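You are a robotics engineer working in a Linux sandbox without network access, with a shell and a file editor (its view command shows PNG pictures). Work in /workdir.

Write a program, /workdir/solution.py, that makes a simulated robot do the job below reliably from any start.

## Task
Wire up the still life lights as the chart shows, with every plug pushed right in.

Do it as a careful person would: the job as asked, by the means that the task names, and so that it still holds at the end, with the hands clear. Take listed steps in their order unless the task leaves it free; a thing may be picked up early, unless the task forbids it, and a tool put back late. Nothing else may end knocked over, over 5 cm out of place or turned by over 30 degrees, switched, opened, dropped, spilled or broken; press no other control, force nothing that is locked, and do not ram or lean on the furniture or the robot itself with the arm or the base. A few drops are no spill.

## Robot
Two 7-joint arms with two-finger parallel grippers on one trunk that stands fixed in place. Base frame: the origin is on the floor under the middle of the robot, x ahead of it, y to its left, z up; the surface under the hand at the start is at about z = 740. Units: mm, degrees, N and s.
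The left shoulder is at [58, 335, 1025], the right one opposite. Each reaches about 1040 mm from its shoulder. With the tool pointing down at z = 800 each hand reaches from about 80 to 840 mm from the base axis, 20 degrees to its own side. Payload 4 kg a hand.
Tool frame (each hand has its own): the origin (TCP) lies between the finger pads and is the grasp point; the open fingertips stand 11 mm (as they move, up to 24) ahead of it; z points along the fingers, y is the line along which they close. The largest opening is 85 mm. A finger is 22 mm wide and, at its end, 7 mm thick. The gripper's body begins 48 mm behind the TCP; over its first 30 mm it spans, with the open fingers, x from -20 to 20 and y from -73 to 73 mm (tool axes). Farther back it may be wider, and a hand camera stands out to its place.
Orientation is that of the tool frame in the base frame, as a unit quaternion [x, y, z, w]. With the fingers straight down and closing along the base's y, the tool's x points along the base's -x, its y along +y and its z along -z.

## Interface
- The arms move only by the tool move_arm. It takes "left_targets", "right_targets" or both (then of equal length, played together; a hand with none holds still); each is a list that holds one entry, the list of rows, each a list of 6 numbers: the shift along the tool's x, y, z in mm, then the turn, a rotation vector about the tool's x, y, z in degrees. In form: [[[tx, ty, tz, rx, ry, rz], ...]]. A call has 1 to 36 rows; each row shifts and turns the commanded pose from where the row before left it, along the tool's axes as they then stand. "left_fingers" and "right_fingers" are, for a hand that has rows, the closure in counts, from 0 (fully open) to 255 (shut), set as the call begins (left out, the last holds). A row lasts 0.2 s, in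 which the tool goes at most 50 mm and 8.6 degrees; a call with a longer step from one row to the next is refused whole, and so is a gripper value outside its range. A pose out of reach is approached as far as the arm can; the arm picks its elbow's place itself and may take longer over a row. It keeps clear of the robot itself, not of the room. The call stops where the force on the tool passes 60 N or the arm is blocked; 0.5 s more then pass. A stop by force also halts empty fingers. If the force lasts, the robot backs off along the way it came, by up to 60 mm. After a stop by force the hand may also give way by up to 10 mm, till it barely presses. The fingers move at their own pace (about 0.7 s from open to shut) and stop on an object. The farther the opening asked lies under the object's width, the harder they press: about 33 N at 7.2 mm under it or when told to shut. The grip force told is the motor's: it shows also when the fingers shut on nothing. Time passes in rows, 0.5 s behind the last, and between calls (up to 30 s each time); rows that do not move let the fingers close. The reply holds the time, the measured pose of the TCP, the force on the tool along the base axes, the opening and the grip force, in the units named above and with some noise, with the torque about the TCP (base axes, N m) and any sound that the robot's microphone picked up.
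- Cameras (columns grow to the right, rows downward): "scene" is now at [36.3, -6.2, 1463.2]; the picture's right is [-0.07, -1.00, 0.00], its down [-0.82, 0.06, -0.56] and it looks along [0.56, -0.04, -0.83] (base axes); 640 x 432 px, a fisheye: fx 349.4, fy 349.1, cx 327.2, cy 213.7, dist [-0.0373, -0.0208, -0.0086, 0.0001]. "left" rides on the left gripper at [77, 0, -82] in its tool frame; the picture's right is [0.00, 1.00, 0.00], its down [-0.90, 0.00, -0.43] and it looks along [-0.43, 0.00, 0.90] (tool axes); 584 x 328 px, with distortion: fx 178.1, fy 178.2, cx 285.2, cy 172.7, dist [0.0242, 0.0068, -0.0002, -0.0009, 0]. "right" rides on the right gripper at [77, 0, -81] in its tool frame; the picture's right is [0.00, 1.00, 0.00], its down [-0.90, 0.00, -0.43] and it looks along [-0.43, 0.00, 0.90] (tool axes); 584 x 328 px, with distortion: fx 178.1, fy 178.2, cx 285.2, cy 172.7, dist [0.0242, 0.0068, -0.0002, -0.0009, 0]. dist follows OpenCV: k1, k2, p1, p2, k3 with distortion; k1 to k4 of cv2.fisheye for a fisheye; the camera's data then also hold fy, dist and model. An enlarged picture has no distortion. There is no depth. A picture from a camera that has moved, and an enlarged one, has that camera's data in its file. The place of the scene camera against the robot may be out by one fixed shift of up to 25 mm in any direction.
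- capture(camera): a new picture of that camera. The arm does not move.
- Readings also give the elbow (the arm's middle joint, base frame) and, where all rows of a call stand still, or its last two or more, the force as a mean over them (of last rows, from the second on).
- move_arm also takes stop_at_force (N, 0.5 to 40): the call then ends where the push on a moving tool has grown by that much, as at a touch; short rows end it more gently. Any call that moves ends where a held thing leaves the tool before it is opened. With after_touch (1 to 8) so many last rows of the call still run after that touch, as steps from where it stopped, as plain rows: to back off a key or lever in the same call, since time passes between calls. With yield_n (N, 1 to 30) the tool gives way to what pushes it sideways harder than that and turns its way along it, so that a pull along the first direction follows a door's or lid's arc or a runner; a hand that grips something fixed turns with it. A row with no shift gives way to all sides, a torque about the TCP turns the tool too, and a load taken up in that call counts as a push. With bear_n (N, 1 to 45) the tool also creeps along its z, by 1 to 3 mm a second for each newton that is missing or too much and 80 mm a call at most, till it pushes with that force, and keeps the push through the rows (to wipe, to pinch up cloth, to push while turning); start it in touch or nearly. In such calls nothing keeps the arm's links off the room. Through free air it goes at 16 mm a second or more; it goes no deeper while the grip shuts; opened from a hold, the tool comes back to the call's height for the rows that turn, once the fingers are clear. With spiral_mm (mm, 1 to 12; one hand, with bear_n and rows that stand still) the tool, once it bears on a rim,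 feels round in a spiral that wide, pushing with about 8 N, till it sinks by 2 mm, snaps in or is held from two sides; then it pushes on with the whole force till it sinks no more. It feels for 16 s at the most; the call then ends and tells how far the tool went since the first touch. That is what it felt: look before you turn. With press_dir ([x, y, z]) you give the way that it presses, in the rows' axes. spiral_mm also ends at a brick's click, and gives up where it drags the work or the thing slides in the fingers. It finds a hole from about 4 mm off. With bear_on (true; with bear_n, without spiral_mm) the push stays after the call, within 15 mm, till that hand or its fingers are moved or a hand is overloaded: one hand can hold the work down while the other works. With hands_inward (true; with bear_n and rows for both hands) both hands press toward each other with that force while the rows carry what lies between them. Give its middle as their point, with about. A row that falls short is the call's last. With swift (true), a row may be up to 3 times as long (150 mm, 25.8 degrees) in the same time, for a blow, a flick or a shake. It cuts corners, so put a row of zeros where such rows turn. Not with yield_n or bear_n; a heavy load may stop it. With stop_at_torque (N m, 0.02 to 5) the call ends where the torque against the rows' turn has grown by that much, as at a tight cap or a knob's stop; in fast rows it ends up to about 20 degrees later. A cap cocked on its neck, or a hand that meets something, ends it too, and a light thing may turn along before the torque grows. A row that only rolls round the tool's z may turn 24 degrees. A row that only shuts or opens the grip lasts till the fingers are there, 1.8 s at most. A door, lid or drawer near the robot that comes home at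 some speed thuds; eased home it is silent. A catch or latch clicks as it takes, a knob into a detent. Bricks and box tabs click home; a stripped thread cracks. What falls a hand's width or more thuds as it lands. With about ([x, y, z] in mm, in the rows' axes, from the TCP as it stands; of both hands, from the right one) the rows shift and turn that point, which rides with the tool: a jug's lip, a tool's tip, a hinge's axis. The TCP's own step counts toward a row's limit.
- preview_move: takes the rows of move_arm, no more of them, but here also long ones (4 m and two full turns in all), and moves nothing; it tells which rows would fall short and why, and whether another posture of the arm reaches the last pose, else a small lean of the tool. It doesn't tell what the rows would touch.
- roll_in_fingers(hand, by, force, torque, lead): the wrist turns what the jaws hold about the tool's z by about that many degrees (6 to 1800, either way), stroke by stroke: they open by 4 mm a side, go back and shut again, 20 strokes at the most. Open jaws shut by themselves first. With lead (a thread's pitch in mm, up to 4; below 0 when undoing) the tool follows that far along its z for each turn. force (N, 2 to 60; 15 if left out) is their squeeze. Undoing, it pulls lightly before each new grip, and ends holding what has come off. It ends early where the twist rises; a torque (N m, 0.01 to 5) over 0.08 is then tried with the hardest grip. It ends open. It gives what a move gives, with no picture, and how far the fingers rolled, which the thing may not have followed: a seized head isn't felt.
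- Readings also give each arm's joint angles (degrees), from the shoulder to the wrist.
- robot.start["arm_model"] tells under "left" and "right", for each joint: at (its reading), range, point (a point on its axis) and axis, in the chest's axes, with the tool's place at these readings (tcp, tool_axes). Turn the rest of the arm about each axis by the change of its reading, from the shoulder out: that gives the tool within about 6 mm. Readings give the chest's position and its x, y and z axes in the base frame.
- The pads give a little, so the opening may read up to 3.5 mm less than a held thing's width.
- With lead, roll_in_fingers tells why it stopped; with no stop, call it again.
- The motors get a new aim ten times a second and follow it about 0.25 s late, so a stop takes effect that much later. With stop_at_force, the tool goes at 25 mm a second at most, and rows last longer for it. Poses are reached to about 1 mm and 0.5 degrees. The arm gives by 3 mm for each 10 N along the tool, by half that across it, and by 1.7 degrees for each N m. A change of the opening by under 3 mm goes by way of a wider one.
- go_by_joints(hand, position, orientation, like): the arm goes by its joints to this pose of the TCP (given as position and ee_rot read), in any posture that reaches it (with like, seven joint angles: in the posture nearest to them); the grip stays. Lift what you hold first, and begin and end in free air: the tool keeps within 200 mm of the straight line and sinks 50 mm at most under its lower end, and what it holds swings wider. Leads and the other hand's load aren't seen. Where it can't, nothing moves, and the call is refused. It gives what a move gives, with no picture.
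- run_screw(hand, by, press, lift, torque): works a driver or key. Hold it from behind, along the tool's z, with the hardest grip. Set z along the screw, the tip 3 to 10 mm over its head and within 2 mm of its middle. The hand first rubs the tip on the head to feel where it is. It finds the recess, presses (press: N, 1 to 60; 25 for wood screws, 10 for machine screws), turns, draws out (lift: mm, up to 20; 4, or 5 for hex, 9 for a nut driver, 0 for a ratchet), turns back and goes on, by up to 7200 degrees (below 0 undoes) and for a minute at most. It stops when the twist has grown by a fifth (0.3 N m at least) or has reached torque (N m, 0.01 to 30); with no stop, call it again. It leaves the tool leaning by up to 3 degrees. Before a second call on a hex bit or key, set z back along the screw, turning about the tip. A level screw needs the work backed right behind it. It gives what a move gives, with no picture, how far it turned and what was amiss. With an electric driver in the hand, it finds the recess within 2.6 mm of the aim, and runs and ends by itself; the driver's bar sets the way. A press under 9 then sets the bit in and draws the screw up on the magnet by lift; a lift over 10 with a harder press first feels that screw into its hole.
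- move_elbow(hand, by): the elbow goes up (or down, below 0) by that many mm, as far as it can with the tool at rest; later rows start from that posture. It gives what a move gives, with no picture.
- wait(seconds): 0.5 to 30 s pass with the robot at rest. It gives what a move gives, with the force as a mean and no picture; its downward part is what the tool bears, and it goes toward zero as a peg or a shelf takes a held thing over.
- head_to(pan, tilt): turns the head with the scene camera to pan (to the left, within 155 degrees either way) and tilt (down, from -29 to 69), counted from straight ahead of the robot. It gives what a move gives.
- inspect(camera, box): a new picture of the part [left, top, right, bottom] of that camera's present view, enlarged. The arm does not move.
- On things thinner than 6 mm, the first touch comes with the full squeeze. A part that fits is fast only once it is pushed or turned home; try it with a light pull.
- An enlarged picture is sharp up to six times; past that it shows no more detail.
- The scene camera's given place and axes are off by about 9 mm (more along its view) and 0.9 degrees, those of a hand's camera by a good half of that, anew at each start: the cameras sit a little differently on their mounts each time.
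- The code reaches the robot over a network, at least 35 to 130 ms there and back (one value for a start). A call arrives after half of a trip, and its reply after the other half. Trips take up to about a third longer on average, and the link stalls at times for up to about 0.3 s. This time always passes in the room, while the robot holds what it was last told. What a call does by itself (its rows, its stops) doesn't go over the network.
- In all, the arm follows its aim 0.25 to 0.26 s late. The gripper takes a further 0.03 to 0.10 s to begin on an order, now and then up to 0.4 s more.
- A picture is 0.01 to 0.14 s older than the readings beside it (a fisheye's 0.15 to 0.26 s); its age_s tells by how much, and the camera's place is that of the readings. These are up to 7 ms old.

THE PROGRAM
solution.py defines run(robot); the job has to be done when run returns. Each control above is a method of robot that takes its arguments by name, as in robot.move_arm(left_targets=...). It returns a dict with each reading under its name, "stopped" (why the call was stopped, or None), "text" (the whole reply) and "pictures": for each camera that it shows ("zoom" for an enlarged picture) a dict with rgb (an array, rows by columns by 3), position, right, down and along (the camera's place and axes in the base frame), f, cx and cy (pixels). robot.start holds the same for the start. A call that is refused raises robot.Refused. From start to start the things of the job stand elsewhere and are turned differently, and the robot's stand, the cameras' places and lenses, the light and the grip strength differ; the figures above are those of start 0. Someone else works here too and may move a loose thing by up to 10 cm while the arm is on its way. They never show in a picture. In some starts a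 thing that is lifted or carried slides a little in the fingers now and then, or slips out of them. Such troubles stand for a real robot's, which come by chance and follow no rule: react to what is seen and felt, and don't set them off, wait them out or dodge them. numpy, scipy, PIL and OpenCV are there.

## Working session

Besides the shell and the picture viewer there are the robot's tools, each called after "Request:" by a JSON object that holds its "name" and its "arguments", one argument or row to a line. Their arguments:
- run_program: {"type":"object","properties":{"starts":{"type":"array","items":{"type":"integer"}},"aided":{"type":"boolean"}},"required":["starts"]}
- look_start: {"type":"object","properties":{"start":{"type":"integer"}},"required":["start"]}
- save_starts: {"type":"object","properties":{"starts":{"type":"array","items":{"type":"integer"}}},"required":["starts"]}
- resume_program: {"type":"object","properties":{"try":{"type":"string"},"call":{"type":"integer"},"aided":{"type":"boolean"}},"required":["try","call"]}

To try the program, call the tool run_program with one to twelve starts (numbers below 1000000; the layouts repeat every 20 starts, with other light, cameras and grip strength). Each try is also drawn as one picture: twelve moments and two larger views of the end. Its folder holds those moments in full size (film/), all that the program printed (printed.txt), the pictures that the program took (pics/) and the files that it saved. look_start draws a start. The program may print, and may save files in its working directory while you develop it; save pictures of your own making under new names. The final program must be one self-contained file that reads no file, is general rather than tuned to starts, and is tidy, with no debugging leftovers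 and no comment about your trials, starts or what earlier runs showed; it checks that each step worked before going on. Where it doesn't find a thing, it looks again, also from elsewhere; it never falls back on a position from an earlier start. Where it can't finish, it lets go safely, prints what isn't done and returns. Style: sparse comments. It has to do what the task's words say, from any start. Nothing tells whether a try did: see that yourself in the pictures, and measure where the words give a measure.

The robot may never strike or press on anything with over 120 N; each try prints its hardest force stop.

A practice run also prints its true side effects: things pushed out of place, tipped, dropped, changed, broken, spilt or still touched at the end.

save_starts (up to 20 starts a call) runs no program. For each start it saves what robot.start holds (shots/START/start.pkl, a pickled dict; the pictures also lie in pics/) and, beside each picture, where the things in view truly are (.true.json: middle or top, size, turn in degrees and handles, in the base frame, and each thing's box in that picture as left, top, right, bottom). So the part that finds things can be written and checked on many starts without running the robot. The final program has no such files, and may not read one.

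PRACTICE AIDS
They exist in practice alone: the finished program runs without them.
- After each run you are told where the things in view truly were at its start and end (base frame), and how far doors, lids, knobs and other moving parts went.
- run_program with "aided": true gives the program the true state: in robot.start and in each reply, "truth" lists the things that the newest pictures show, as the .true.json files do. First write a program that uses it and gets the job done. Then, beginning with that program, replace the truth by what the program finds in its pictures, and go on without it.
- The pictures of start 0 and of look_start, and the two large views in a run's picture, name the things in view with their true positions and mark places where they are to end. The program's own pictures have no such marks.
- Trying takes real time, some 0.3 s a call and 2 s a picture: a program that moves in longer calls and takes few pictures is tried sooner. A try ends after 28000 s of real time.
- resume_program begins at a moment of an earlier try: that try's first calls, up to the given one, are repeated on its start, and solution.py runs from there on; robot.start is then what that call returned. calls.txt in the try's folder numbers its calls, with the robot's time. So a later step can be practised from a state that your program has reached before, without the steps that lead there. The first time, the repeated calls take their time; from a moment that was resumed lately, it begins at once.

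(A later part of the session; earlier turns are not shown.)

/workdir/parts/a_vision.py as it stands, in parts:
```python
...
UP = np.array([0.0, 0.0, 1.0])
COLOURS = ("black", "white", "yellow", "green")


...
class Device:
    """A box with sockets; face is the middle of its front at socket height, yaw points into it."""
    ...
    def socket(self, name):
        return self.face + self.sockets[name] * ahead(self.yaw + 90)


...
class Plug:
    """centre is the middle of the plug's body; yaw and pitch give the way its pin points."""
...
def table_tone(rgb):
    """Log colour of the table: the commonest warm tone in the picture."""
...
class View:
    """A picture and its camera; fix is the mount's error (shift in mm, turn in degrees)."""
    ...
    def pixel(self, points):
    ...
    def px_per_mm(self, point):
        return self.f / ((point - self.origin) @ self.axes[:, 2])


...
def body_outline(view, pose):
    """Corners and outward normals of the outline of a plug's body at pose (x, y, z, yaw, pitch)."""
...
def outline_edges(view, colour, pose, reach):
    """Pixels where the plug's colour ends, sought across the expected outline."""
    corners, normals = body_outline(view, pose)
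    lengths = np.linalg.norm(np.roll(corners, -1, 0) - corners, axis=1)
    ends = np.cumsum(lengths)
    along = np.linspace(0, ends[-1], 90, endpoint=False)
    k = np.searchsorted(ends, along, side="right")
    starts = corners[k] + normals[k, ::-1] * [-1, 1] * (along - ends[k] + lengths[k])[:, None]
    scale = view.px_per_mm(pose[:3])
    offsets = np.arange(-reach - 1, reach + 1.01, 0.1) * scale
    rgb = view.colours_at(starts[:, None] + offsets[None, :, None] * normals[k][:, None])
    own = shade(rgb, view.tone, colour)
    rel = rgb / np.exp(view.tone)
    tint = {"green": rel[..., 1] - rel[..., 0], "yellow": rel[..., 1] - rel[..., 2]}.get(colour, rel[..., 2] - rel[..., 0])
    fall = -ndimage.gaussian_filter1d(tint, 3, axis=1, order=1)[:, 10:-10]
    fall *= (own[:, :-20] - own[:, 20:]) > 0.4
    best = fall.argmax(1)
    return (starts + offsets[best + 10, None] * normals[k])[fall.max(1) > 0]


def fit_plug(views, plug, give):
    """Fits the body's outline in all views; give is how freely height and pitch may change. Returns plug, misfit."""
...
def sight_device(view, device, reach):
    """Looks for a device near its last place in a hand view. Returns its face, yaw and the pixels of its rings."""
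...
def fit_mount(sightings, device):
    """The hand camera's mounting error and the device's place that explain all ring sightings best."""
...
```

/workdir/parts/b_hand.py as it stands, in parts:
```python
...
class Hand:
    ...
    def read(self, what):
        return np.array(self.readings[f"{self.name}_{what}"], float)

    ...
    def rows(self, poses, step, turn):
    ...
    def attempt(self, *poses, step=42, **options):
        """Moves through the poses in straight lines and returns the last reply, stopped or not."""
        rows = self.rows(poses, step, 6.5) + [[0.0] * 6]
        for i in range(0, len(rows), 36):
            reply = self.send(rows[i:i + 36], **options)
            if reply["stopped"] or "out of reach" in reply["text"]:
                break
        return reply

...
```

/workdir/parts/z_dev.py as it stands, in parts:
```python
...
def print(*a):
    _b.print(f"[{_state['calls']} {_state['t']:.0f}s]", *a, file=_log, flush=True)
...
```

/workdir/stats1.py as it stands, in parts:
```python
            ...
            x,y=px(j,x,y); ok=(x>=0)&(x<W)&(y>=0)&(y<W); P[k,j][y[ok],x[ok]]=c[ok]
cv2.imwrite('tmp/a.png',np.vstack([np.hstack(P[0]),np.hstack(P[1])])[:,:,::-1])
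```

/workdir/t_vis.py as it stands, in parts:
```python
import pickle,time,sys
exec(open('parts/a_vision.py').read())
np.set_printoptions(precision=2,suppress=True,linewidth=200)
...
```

```bash
cd /workdir; head -40 runs/009_start0/log.txt | cut -c1-220; echo; head -40 runs/009_start27/log.txt | cut -c1-220
```

```text
[29 44s] TROUBLE the right camera did not see the dimmer's sockets well
[44 67s] TROUBLE the right camera did not see the dimmer's sockets well
[62 95s] black plug at [573.7 -63.9 746.5] yaw 28.0 score 1.26 to OUT
[63 95s]  direct left skew 0
[67 104s]   plug [570.2 -65.  750.3] yaw 28.9 pitch -6.3 misfit 0.15
[67 104s]   clutter 0.0 0.0 clearance 51
[73 112s]   grasp off [-0.1 -0.6 -0.9] force [ 0.3 -0.4  0.8] width 12.8
[75 117s]   carried width 12.8 force [-0.9  0.8 -0.1]
[76 129s]   carried width 12.8 force [-0.4  0.3  0.3]
[77 129s]   battery [686.1 189.7 780. ] yaw 0.5 rings []
[78 133s]   carried width 12.8 force [-0.1  1.3 -0.2]
[80 134s]   ring off [-0.   1.4  0. ]
[83 138s]   aim off [ 0.3 -0.3 -0.4] ring True
[84 140s]     > stopped in row 9 (left hand): the force on the tool changed by as much as was asked; the commanded pose now lies on the row's line, as far along as th
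[84 140s]   push -4.7 off [-4.7 -1.3  1. ] force [ 1.2 -0.5 -0.2] snap False stopped True
[85 141s]     > stopped in row 1 (left hand): the force on the tool changed by as much as was asked; the commanded pose now lies on the row's line, as far along as th
[85 141s] TROUBLE the left hand was stopped on its way
[86 145s]     > stopped in row 2 (left hand): the force on the tool changed by as much as was asked; the commanded pose now lies on the row's line, as far along as th
[91 150s] black plug at [628.7 188.1 746.5] yaw 16.0 score 1.12 to OUT
[92 150s]  direct left skew 0
[96 158s]   plug [627.9 192.3 747.5] yaw 18.5 pitch -4.5 misfit 0.23
[96 158s]   clutter 86.0 95.0 clearance 28
[99 163s]     > stopped in row 4 (left hand): the force on the tool changed by as much as was asked; the commanded pose now lies on the row's line, as far along as th
[100 165s]     > stopped in row 4 (left hand): the force on the tool changed by as much as was asked; the commanded pose now lies on the row's line, as far along as th
[101 166s]   grasp off [0.1 1.7 9.6] force [ 0.5 -0.7 -0.7] width 0.0
[101 166s] TROUBLE the black plug is not squarely in the fingers
[106 172s] black plug at [628.7 190.1 746.5] yaw 20.0 score 1.15 to OUT
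[107 172s]  direct left skew 0
[111 180s]   plug [629.2 194.7 745. ] yaw 20.6 pitch -6.9 misfit 0.20
[111 180s]   clutter 64.0 86.0 clearance 21
[118 188s]     > stopped in row 3 (left hand): the force on the tool changed by as much as was asked; the commanded pose now lies on the row's line, as far along as th
[119 190s]     > stopped in row 4 (left hand): the force on the tool changed by as much as was asked; the commanded pose now lies on the row's line, as far along as th
[120 191s]   grasp off [ 0.7 -0.8 11.3] force [-0.2  0.2  1.8] width 0.0
[120 191s] TROUBLE the black plug is not squarely in the fingers
[125 197s] black plug at [629.7 192.1 746.5] yaw 22.0 score 1.11 to OUT
[126 197s]  direct left skew 0
[130 206s]   plug [629.6 195.2 745.4] yaw 22.9 pitch -7.3 misfit 0.18
[130 206s]   clutter 41.0 94.0 clearance 18
[133 210s]     > stopped in row 3 (left hand): the force on the tool changed by as much as was asked; the commanded pose now lies on the row's line, as far along as th
[134 212s]     > stopped in row 5 (left hand): the force on the tool changed by as much as was asked; the commanded pose now lies on the row's line, as far along as th

[29 44s] TROUBLE the right camera did not see the dimmer's sockets well
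[47 71s] black plug at [467.8 -36.1 746.5] yaw -8.0 score 1.18 to OUT
[48 71s]  direct left skew 0
[52 80s]   plug [464.1 -32.8 747.5] yaw -6.9 pitch 14.7 misfit 0.20
[52 80s]   clutter 0.0 0.0 clearance 104
[56 87s]   grasp off [-0.2 -1.4 -0.2] force [-0.1  1.1 -0.6] width 12.8
[58 92s]   carried width 12.8 force [-0.5  0.6  0.2]
[59 102s]   carried width 12.8 force [ 0.1 -0.4  0. ]
[60 102s]   battery [566.8 173.4 780. ] yaw 7.0 rings []
[61 106s]   carried width 12.8 force [ 0.1  0.8 -1.3]
[63 107s]   ring off [3.2 2.  0. ]
[65 110s]   aim off [ 0.1  0.6 -0.3] ring True
[66 112s]     > stopped in row 8 (left hand): the force on the tool changed by as much as was asked; the commanded pose now lies on the row's line, as far along as th
[66 112s]   push -9.9 off [-9.7 -1.8 -1.2] force [-0.2  0.3  0.2] snap False stopped True
[67 113s]   carried width 12.8 force [-0.6 -0.1  0. ]
[70 115s]   ring off [-0.7 -0.3  0. ]
[73 119s]   aim off [-0.2  0.2  0.2] ring True
[74 121s]     > stopped in row 8 (left hand): the force on the tool changed by as much as was asked; the commanded pose now lies on the row's line, as far along as th
[74 121s]   push -8.9 off [-8.9 -0.5  0.7] force [-2.1  0.3 -0.2] snap False stopped True
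[75 122s]   carried width 12.8 force [ 0.   0.1 -0.4]
[78 124s]   ring off [0.3 0.  0. ]
[81 128s]   aim off [ 0.4  0.2 -0.3] ring True
[82 130s]     > stopped in row 8 (left hand): the force on the tool changed by as much as was asked; the commanded pose now lies on the row's line, as far along as th
[82 130s]   push -9.2 off [-9.1 -1.5 -0.8] force [-0.9 -0.1 -1. ] snap False stopped True
[82 130s] TROUBLE the black plug did not go into OUT
[83 134s]     > stopped in row 3 (left hand): the force on the tool changed by as much as was asked; the commanded pose now lies on the row's line, as far along as th
[88 139s] black plug at [512.8 164.9 746.5] yaw 16.0 score 1.18 to OUT
[89 139s]  direct left skew 0
[93 147s]   plug [506.8 167.2 751.2] yaw 13.3 pitch -11.0 misfit 0.21
[93 147s]   clutter 0.0 0.0 clearance 37
[98 155s]   grasp off [-0.1  1.3 -2.4] force [-0.6  0.2 -0.2] width 12.9
[100 160s]   carried width 12.9 force [-0.1 -0.2  0. ]
[101 162s]   carried width 12.9 force [-0.3  0.   0.3]
[102 162s]   battery [568.1 171.8 780. ] yaw 6.5 rings []
[103 166s]   carried width 12.9 force [ 0.4  0.2 -0.8]
[106 168s]   ring off [1.7 3.7 0. ]
[109 172s]   aim off [ 0.1 -0.2 -0.4] ring True
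[110 174s]     > stopped in row 9 (left hand): the force on the tool changed by as much as was asked; the commanded pose now lies on the row's line, as far along as th
[110 174s]   push -7.3 off [-7.3 -0.9  0.1] force [ 0.8 -0.8 -1.2] snap False stopped True
[111 175s]     > stopped in row 1 (left hand): the force on the tool changed by as much as was asked; the commanded pose now lies on the row's line, as far along as th
```

```bash
cd /workdir; cat > pv.py <<'E'
import sys,cv2,numpy as np,glob
run=sys.argv[1]; sel=[]
for a in sys.argv[2:]:
    lo,hi=(a.split('-')+[a])[:2]; sel+=list(range(int(lo),int(hi)+1))
ims=[]
for n in sel:
    for f in sorted(glob.glob(f'runs/{run}/pics/{n:03d}_*.png')):
        im=cv2.imread(f)
        if im.shape[0]>340: im=cv2.resize(im[int(im.shape[0]*.15):int(im.shape[0]*.15)+400],None,fx=.82,fy=.82,interpolation=cv2.INTER_AREA)
        im=im[:328,:584].copy(); cv2.putText(im,str(n),(4,16),0,.55,(0,255,255),2)
        ims.append(cv2.copyMakeBorder(im,0,330-im.shape[0],0,586-im.shape[1],0))
while len(ims)%3: ims.append(ims[0]*0)
cv2.imwrite('tmp/a.png',np.vstack([np.hstack(ims[i:i+3]) for i in range(0,len(ims),3)])); print(len(ims))
E
python pv.py 009_start0 20-29 64-81 96
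```

```text
12
```

View /workdir/tmp/a.png

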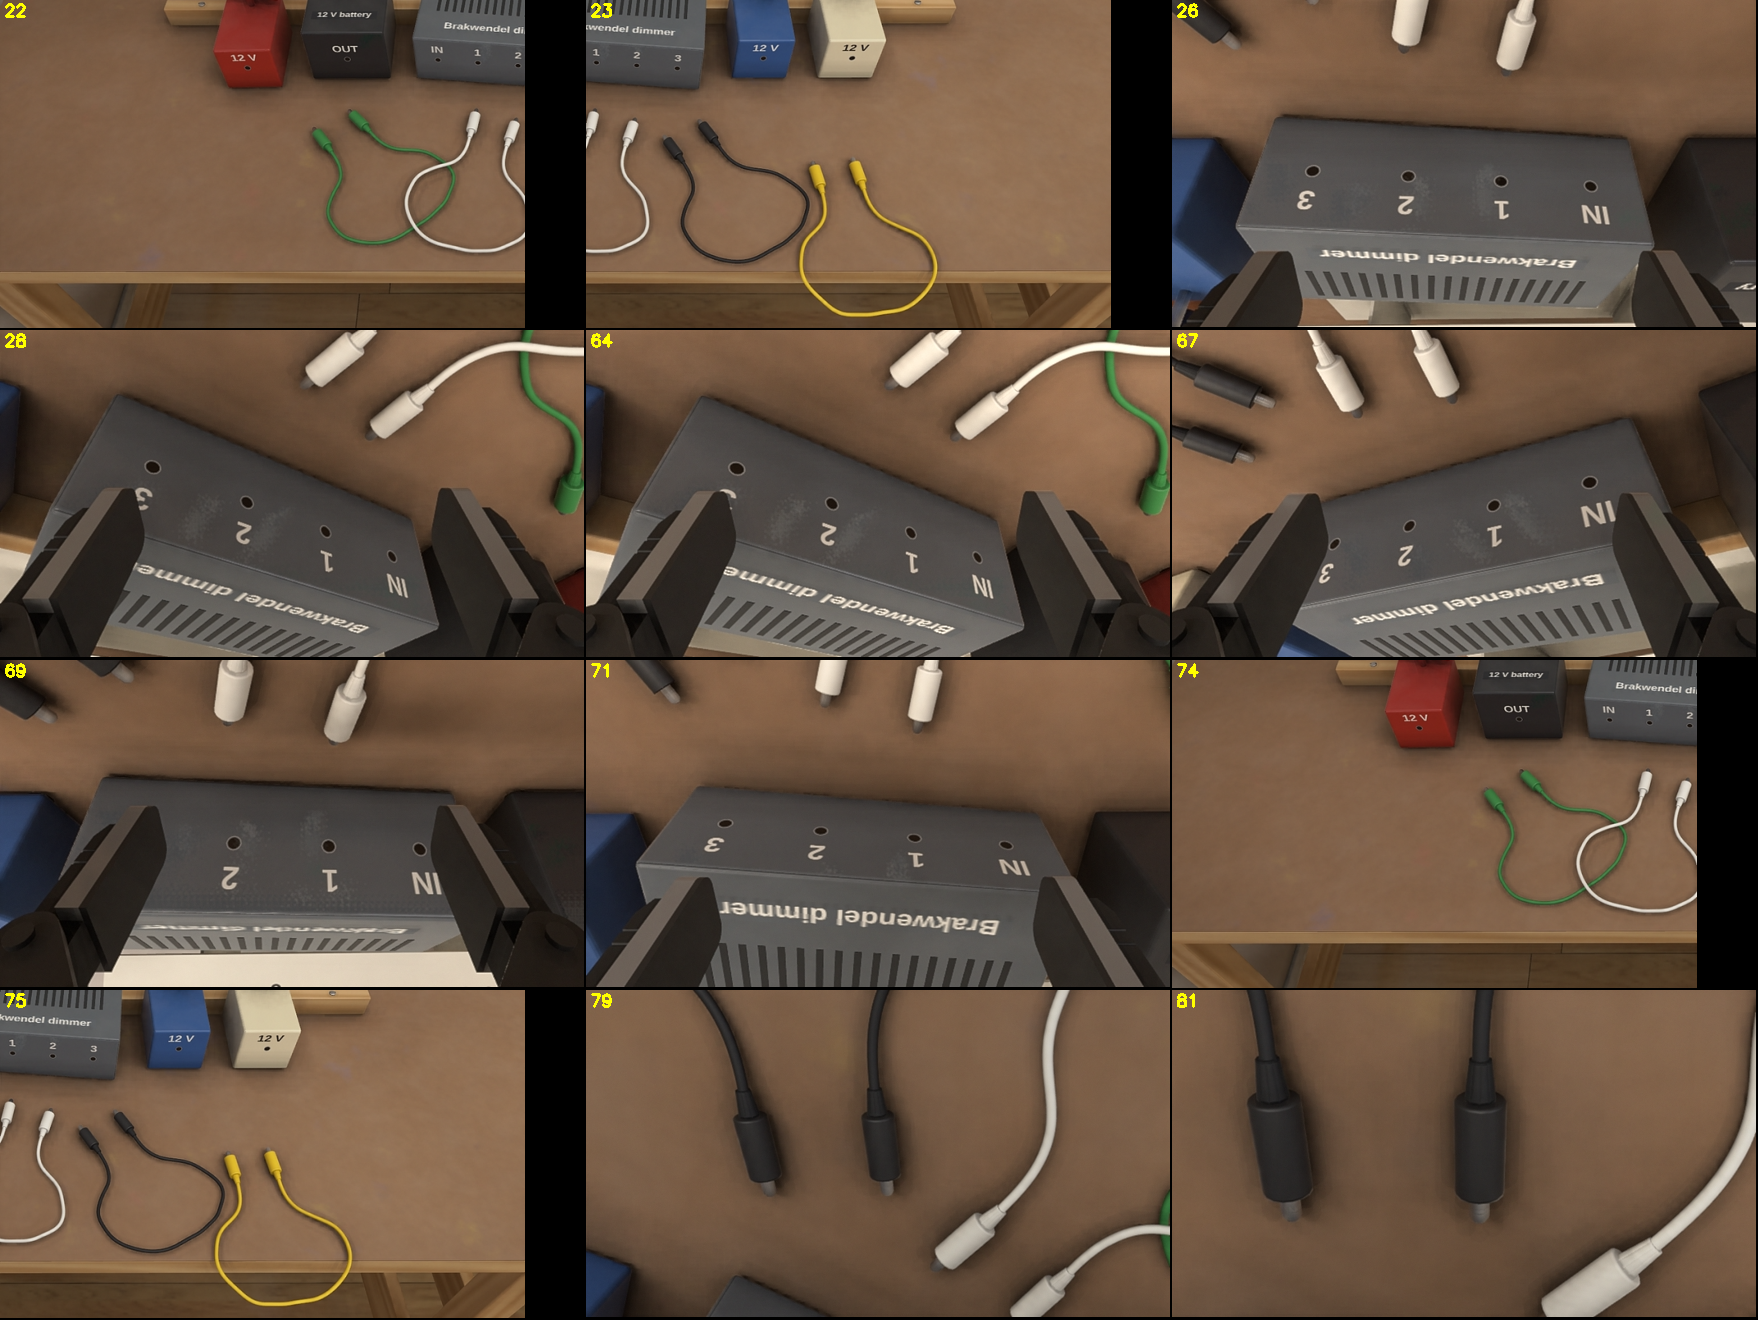

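```bash
cd /workdir; cat > parts/z_dev.py <<'E'


# ---- development hooks
import builtins as _b, traceback as _tb, pickle as _pk
np.set_printoptions(precision=1, suppress=True, linewidth=200)
_log = open("log.txt", "w"); _rec = open("rec.pkl", "wb")
_state = {"calls": 0, "t": 0}
def print(*a):
    _b.print(f"[{_state['calls']} {_state['t']:.0f}s]", *a, file=_log, flush=True)
def _keep(n, k, r):
    r = dict(r); r["pictures"] = {c: {**p, "rgb": cv2.imencode(".png", p["rgb"])[1]} for c, p in r.get("pictures", {}).items()}
    _pk.dump((n, k, r), _rec); _rec.flush()
class _Spy:
    def __init__(s, r): s._r = r; s.start = r.start; s.Refused = r.Refused; _keep("start", {}, r.start)
    def __getattr__(s, n):
        def f(**k):
            r = getattr(s._r, n)(**k); _keep(n, k, r)
            _state["calls"] += 1
            _state["t"] = r.get("time", _state["t"])
            if n == "move_arm":
                for l in r["text"].split("\n"):
                    if l.startswith(("heard", "stopped")) or "out of reach" in l: print("    >", l[:70])
            if r.get("truth"): _state["truth"] = r["truth"]
            return r
        return f
_run = run
def run(robot):
    try:
        _run(_Spy(robot))
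    except Exception:
        print(_tb.format_exc()); _b.print("CRASH")
E
cat > rp.py <<'E'
import pickle,cv2,numpy as np,builtins
np.set_printoptions(precision=2,suppress=True,linewidth=200)
def load(run):
    out=[]
    with open(f'runs/{run}/rec.pkl','rb') as f:
        while True:
            try: out.append(pickle.load(f))
            except Exception: break
    return out
def dec(r):
    r=dict(r); r['pictures']={c:{**p,'rgb':cv2.imdecode(p['rgb'],1)} for c,p in r['pictures'].items()}; return r
class End(BaseException): pass
class Fake:
    class Refused(Exception): pass
    def __init__(s,run,stop=10**9): s.R=load(run); s.start=dec(s.R[0][2]); s.i=0; s.stop=stop
    def __getattr__(s,n):
        def f(**k):
            s.i+=1
            if s.i>=len(s.R) or s.i>s.stop or s.R[s.i][0]!=n: raise End(f'{s.i} wanted {n} had {s.R[s.i][0] if s.i<len(s.R) else None}')
            return dec(s.R[s.i][2])
        return f
def code():
    G={}
    import types,sys
    m=types.ModuleType('sol'); sys.modules['sol']=m
    exec(compile(''.join(open(f'parts/{p}.py').read() for p in ('a_vision','b_hand','c_job')),'sol','exec'),m.__dict__); return m
E
cat > pv.py <<'E'
import sys; from rp import *
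R=load(sys.argv[1]); sel=[]
for a in sys.argv[2:]:
    lo,hi=(a.split('-')+[a])[:2]; sel+=list(range(int(lo),int(hi)+1))
ims=[]
for n in sel:
  if n<len(R):
    for c,p in dec(R[n][2])['pictures'].items():
        im=p['rgb'][:,:,::-1]
        if im.shape[0]>340: im=cv2.resize(im[int(im.shape[0]*.15):int(im.shape[0]*.15)+400],None,fx=.82,fy=.82,interpolation=cv2.INTER_AREA)
        im=im[:328,:584].copy(); cv2.putText(im,str(n),(4,16),0,.55,(0,255,255),2)
        ims.append(cv2.copyMakeBorder(im,0,330-im.shape[0],0,586-im.shape[1],0))
while len(ims)%3: ims.append(ims[0]*0)
im=np.vstack([np.hstack(ims[i:i+3]) for i in range(0,len(ims),3)])
cv2.imwrite('tmp/a.png',cv2.resize(im,None,fx=.8,fy=.8,interpolation=cv2.INTER_AREA)); print(len(ims))
E
cat > t3.py <<'E'
import json,sys; from rp import *
m=code()
def pic(run,n):
    p=json.load(open(f'runs/{run}/pics/{n:03d}_zoom.json')); p={k:np.array(v) if isinstance(v,list) else v for k,v in p.items()}
    p['rgb']=cv2.imread(f'runs/{run}/pics/{n:03d}_zoom.png')[:,:,::-1].copy(); return p
import glob
print([f[-12:-9] for f in sorted(glob.glob('runs/009_start0/pics/*zoom.png'))][:45])
d=m.Device("dimmer", "grey", 210, 100, 75, {"IN": 75, "1": 25, "2": -25, "3": -75},np.array([676.,2,780]),-6)
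S=[];fix=np.zeros(6);tone=None
for n in (26,28,31,33,35):
    try: p=pic('009_start0',n)
    except Exception as e: print(n,'no'); continue
    if tone is None: tone=m.table_tone(p['rgb'])
    s=m.sight_device(m.View(p,fix,tone),d,20 if S else 50); print(n,s)
    if s and len(s[2])>1:
        S.append((p,s[2])); fix,d.face,d.yaw,mis=m.fit_mount(S,d); print(fix,d.face,d.yaw,mis)
E
python t3.py
```

```text
['006', '007', '010', '012', '015', '017', '019', '022', '023', '026', '028', '031', '033', '035', '040', '041', '044', '046', '049', '051', '053', '058', '059', '062', '064', '067', '069', '071', '074', '075', '079', '081', '089', '094', '097', '109', '110', '114', '116', '126', '127', '131', '133', '148', '149']
26 (array([675.52,  -2.66, 780.  ]), -5.5, {'IN': array([418.18, 185.96]), '1': array([328.58, 180.84]), '2': array([235.82, 175.85]), '3': array([140.45, 170.71])})
[ 0.   -1.52  1.12  0.12 -0.04 -0.05] [672.58  -1.63 780.  ] -5.485621163643963 0.1053336450092118
28 (array([675.1 ,  -1.32, 780.  ]), -4.985621163643963, {'IN': array([391.57, 226.13]), '1': array([325.14, 201.24]), '2': array([246.58, 171.8 ]), '3': array([152.63, 136.59])})
[ 2.27 -0.82  4.08 -0.24  0.06 -0.13] [676.38   1.09 780.  ] -5.42410863242375 0.10666394947876512
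31 (array([675.9 ,   2.42, 780.  ]), -5.42410863242375, {'IN': array([425.27, 144.5 ]), '1': array([327.85, 168.97]), '2': array([242.52, 190.1 ]), '3': array([166.94, 208.81])})
[ 5.95  0.65  4.56 -0.07 -0.54  0.61] [677.08   2.23 780.  ] -6.451437659244088 0.35490125570858033
33 (array([677.6 ,   1.63, 780.  ]), -6.451437659244088, {'IN': array([421.77, 189.64]), '1': array([330.46, 185.23]), '2': array([235.28, 181.  ])})
[ 7.77  1.35  4.61  0.05 -0.94  0.93] [677.2    2.26 780.  ] -6.889534122754001 0.5047385233021401
35 (array([675.73,   3.68, 780.  ]), -6.889534122754001, {'IN': array([423.47, 183.54]), '1': array([331.86, 176.82]), '2': array([238.3 , 169.72]), '3': array([142.83, 162.49])})
[ 7.64  0.83  4.74 -0.09 -0.91  0.86] [677.09   2.32 780.  ] -6.751027568194328 0.5115983441484345
```

```bash
cd /workdir; cat >> t3.py <<'E'
def show(ns):
    S=[];fix=np.zeros(6); d.face=np.array([676.,2,780]); d.yaw=-6
    for n in ns:
        p=pic('009_start0',n); s=m.sight_device(m.View(p,fix,tone),d,20); S.append((p,s[2]))
    fix,d.face,d.yaw,mis=m.fit_mount(S,d); print(ns,fix,d.face,d.yaw,mis)
    for p,r in S: print(p['age_s'],p['position'],np.array([m.View(p,fix).pixel(d.socket(k))-v for k,v in r.items()]).ravel())
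show((10,12,15,17,19)); show((26,28,31,33,35)); show((44,46,49,51,53)); show((62,64,67,69,71))
E
python t3.py | tail -24; sed -n 18,30p runs/009_start0/calls.txt
```

```text
(10, 12, 15, 17, 19) [ 0.04  2.42  2.83  0.47 -0.56 -0.47] [676.4    2.92 780.  ] -5.495491987147225 0.4105332862158946
0.12 [469.6   8.4 916.8] [-0.5  -0.18 -0.86 -0.16 -0.67 -0.12 -0.27 -0.05]
0.134 [515.7 -73.3 902.6] [ 0.35  0.42 -0.1   0.26 -0.18 -0.08 -0.05 -0.03]
0.116 [530.6  91.3 903.1] [-0.32  0.01 -0.    0.14  0.37 -0.07]
0.109 [486.8  10.3 857.5] [ 0.16  0.31 -0.03  0.19  0.5  -0.25]
0.123 [538.3   7.2 969.5] [ 0.2  -0.07  0.06 -0.09  0.38 -0.06  1.19  0.  ]
(26, 28, 31, 33, 35) [ 7.33  0.65  4.79 -0.13 -0.85  0.82] [677.05   2.25 780.  ] -6.670071695179984 0.5308652627212794
0.11 [473.2  13.  918. ] [ 0.03 -1.2   0.05 -0.7   0.31 -0.47  0.14 -0.25]
0.123 [513.1 -81.6 904.8] [ 0.09  0.22 -0.16 -0.11  0.13 -0.28 -0.03 -0.32]
0.115 [529.4  94.7 903.8] [-0.29 -0.54 -0.25 -0.17  0.12  0.08 -0.05  0.14]
0.122 [490.4  13.2 856.5] [0.12 0.45 0.43 0.65 0.32 0.84]
0.122 [539.1   9.1 970.7] [-0.52  0.68 -0.42  0.36 -0.19  0.27  0.09  0.17]
(44, 46, 49, 51, 53) [ 6.52 -1.17  4.32 -0.4  -0.75  0.7 ] [675.97   2.09 780.  ] -6.564159149085149 0.5152714750104251
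0.119 [470.5  11.2 918.9] [ 0.43 -0.47  0.63 -0.3   0.75 -0.12  0.34  0.35]
0.142 [514.4 -80.8 902.3] [-0.34 -0.16 -0.31 -0.24 -0.08 -0.27  0.07 -0.34]
0.127 [531.7  91.9 904.5] [-0.41 -0.18 -0.08 -0.09 -0.1   0.07 -0.24 -0.05]
0.134 [488.8  10.7 856.9] [0.89 0.21 0.48 0.34 0.69 0.5 ]
0.125 [538.    5.1 969.1] [-0.54  0.39 -0.35  0.29 -0.54  0.15 -0.38  0.04]
(62, 64, 67, 69, 71) [ 6.92 -1.46  4.61 -0.51 -0.6   0.65] [676.37   2.82 780.  ] -6.462720508944909 0.506601247344831
0.114 [472.3   5.8 913.9] [ 0.02 -0.35  0.24 -0.14  0.33  0.08 -0.18  0.58]
0.138 [516.1 -77.7 902.5] [-0.32 -0.86 -0.23 -0.53 -0.09 -0.47 -0.19 -0.49]
0.113 [525.2  99.  904.4] [-0.18 -0.3  -0.23 -0.12 -0.21 -0.27 -0.46 -0.05]
0.119 [489.4  12.5 857.9] [0.09 0.32 0.22 0.91 0.56 0.81]
0.136 [540.   11.5 967.4] [0.22 0.47 0.16 0.43 0.05 0.17 0.25 0.14]
18 27.9 s inspect
19 28.0 s inspect
20 34.6 s move_arm
21 34.6 s inspect
22 36.7 s move_arm
23 36.8 s inspect
24 39.8 s move_arm
25 39.8 s inspect
26 42.1 s move_arm
27 42.2 s inspect
28 44.3 s move_arm
29 44.4 s inspect
30 46.2 s move_arm
```

```bash
cd /workdir; python - <<'E'
s=open('parts/a_vision.py').read()
s=s.replace('''    rel = rgb / np.exp(view.tone)
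    tint = {"green": rel[..., 1] - rel[..., 0], "yellow": rel[..., 1] - rel[..., 2]}.get(colour, rel[..., 2] - rel[..., 0])
''','''    tint = rgb / np.exp(view.tone) @ CONTRAST[colour]
''')
s=s.replace('''COLOURS = ("black", "white", "yellow", "green")
''','''CONTRAST = {"black": (-1, 0, 0), "white": (0, 0, 1), "yellow": (0, 1, -0.6), "green": (-0.8, 1, 0)}
COLOURS = tuple(CONTRAST)
''')
open('parts/a_vision.py','w').write(s)
s=open('parts/b_hand.py').read()
s=s.replace("rows = self.rows(poses, step, 6.5) + [[0.0] * 6]","rows = self.rows(poses, step, 6.5) + [[0.0] * 6] * 3")
open('parts/b_hand.py','w').write(s)
E
cat > t4.py <<'E'
exec(open('t3.py').read().split('import glob')[0])
fix=np.array([0.04,2.42,2.83,0.47,-0.56,-0.47]); tone=m.table_tone(pic('009_start0',10)['rgb'])
vs=[m.View(pic('009_start0',n),fix,tone) for n in (79,81)]
print(m.fit_plug(vs,m.Plug('black',np.array([571.,-65,746.5]),29),10))
ims=[pic('009_start0',n)['rgb'] for n in (89,94,97,109,114,116)]
ims=[i[:327,:584] if i.shape[0]<400 else i[100:427,56:] for i in ims]
cv2.imwrite('tmp/a.png',np.vstack([np.hstack(ims[:3]),np.hstack(ims[3:])])[:,:,::-1])
E
python t4.py
```

```text
(Plug(colour='black', centre=array([570.58, -64.45, 748.08]), yaw=np.float64(28.060139430726792), pitch=np.float64(-5.655212327915136), score=0.0), 0.26391781488967825)
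```

View /workdir/tmp/a.png

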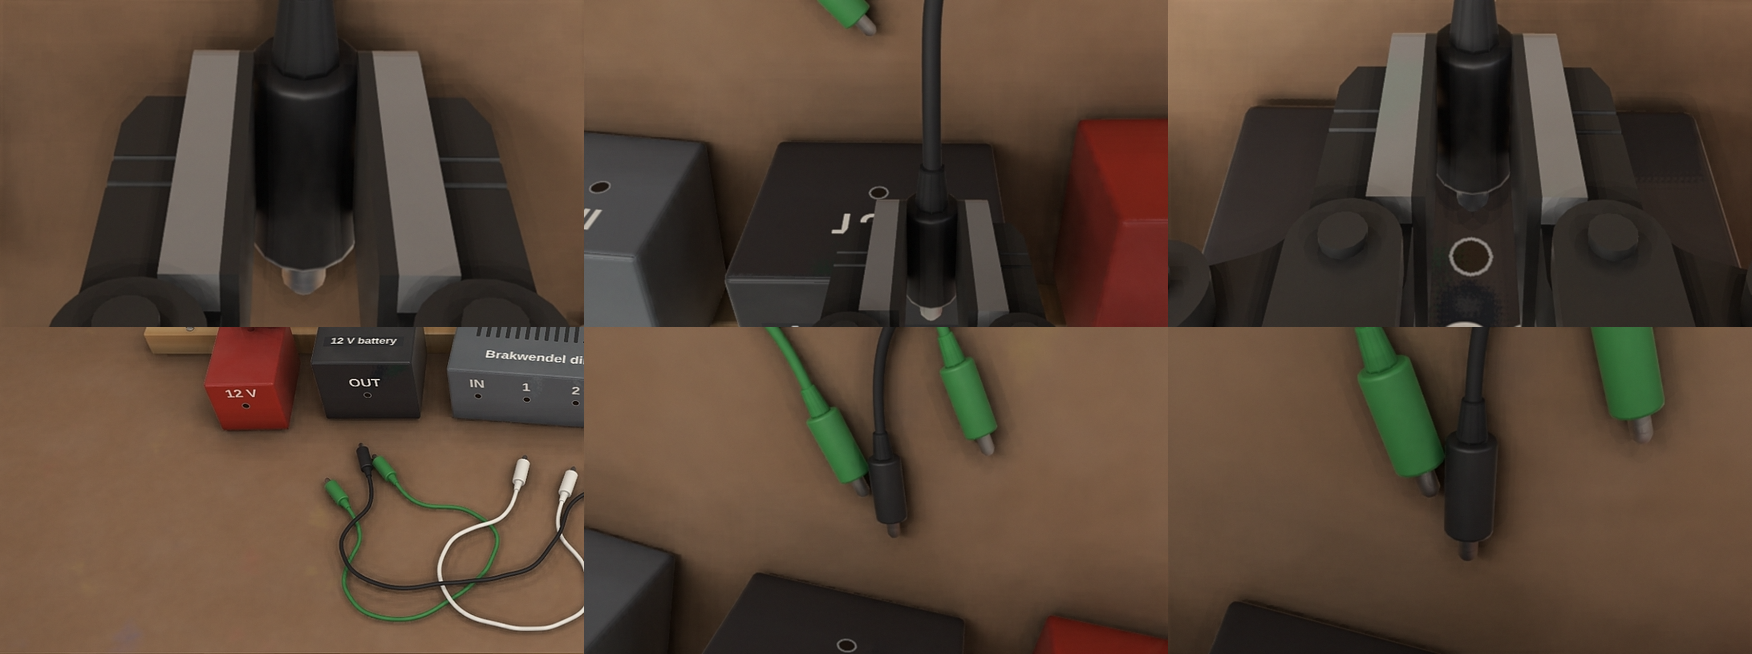

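```bash
cd /workdir; cat > t4.py <<'E'
exec(open('t3.py').read().split('import glob')[0])
fix=np.array([0.04,2.42,2.83,0.47,-0.56,-0.47]); tone=m.table_tone(pic('009_start0',10)['rgb'])
vs=[m.View(pic('009_start0',n),fix,tone) for n in (79,81)]
def draw(vs,p):
    out=[]
    for v in vs:
        pose=np.array([*p.centre,p.yaw,p.pitch]); e=m.outline_edges(v,p.colour,pose,1.5); c,_=m.body_outline(v,pose)
        k=14/v.px_per_mm(p.centre); o=v.pixel(p.centre)
        M=np.array([[k,0,200-k*o[0]],[0,k,300-k*o[1]]]); im=cv2.warpAffine(np.clip(v.picture['rgb'][:,:,::-1]*1.6,0,255).astype('u1'),M,(400,600),flags=cv2.INTER_CUBIC)
        T=lambda q:np.round(q*k+M[:,2]).astype(np.int32)
        cv2.polylines(im,[T(c)],True,(0,200,0))
        for q in T(e): cv2.circle(im,tuple(map(int,q)),2,(0,0,255),-1)
        out.append(im)
    return out
p,r=m.fit_plug(vs,m.Plug('black',np.array([571.,-65,746.5]),29),10); print(p,r)
a=draw(vs,p)
p,r=m.fit_plug(vs,m.Plug('black',np.array([594.,-109,746.5]),29),10); print(p,r)
cv2.imwrite('tmp/a.png',np.hstack(a+draw(vs,p)))
E
python t4.py
```

```text
Plug(colour='black', centre=array([570.58, -64.45, 748.08]), yaw=np.float64(28.060139430726792), pitch=np.float64(-5.655212327915136), score=0.0) 0.26391781488967825
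Plug(colour='black', centre=array([ 592.86, -107.55,  751.17]), yaw=np.float64(23.11533271962449), pitch=np.float64(-12.199927127684784), score=0.0) 0.2283754826500834
```

View /workdir/tmp/a.png

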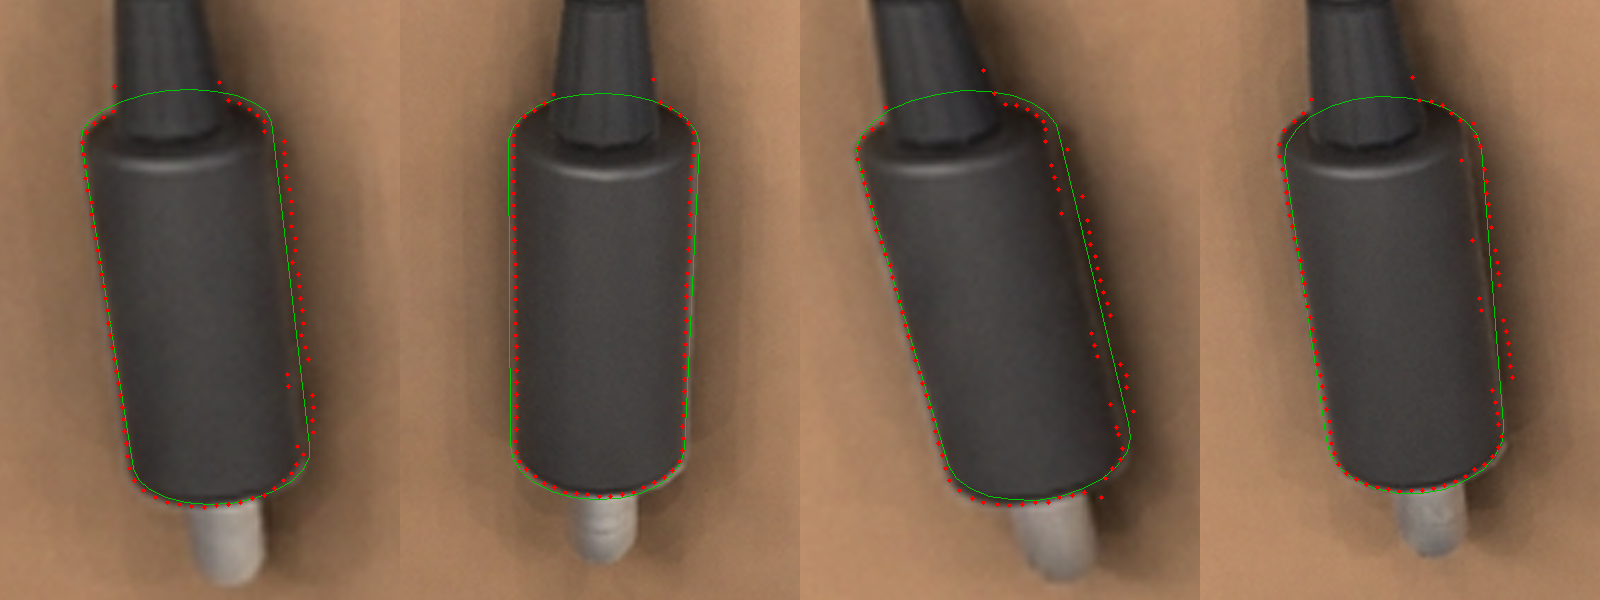

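```bash
cd /workdir; python - <<'E'
s=open('parts/a_vision.py').read()
s=s.replace('''    tint = rgb / np.exp(view.tone) @ CONTRAST[colour]
''','''    tint = (np.log(rgb + 1) if colour == "black" else rgb / np.exp(view.tone)) @ CONTRAST[colour]
    tint = ndimage.gaussian_filter1d(tint, 0.8, axis=0, mode="wrap")
''').replace('"black": (-1, 0, 0)','"black": (-1, 0, 1)')
open('parts/a_vision.py','w').write(s)
E
python t4.py
```

```text
Plug(colour='black', centre=array([570.19, -64.34, 749.15]), yaw=np.float64(28.672912399544828), pitch=np.float64(-4.406935503419399), score=0.0) 0.15193071532311875
Plug(colour='black', centre=array([ 593.78, -107.7 ,  750.12]), yaw=np.float64(25.441800317370024), pitch=np.float64(-9.706377722229435), score=0.0) 0.15642404327878015
```

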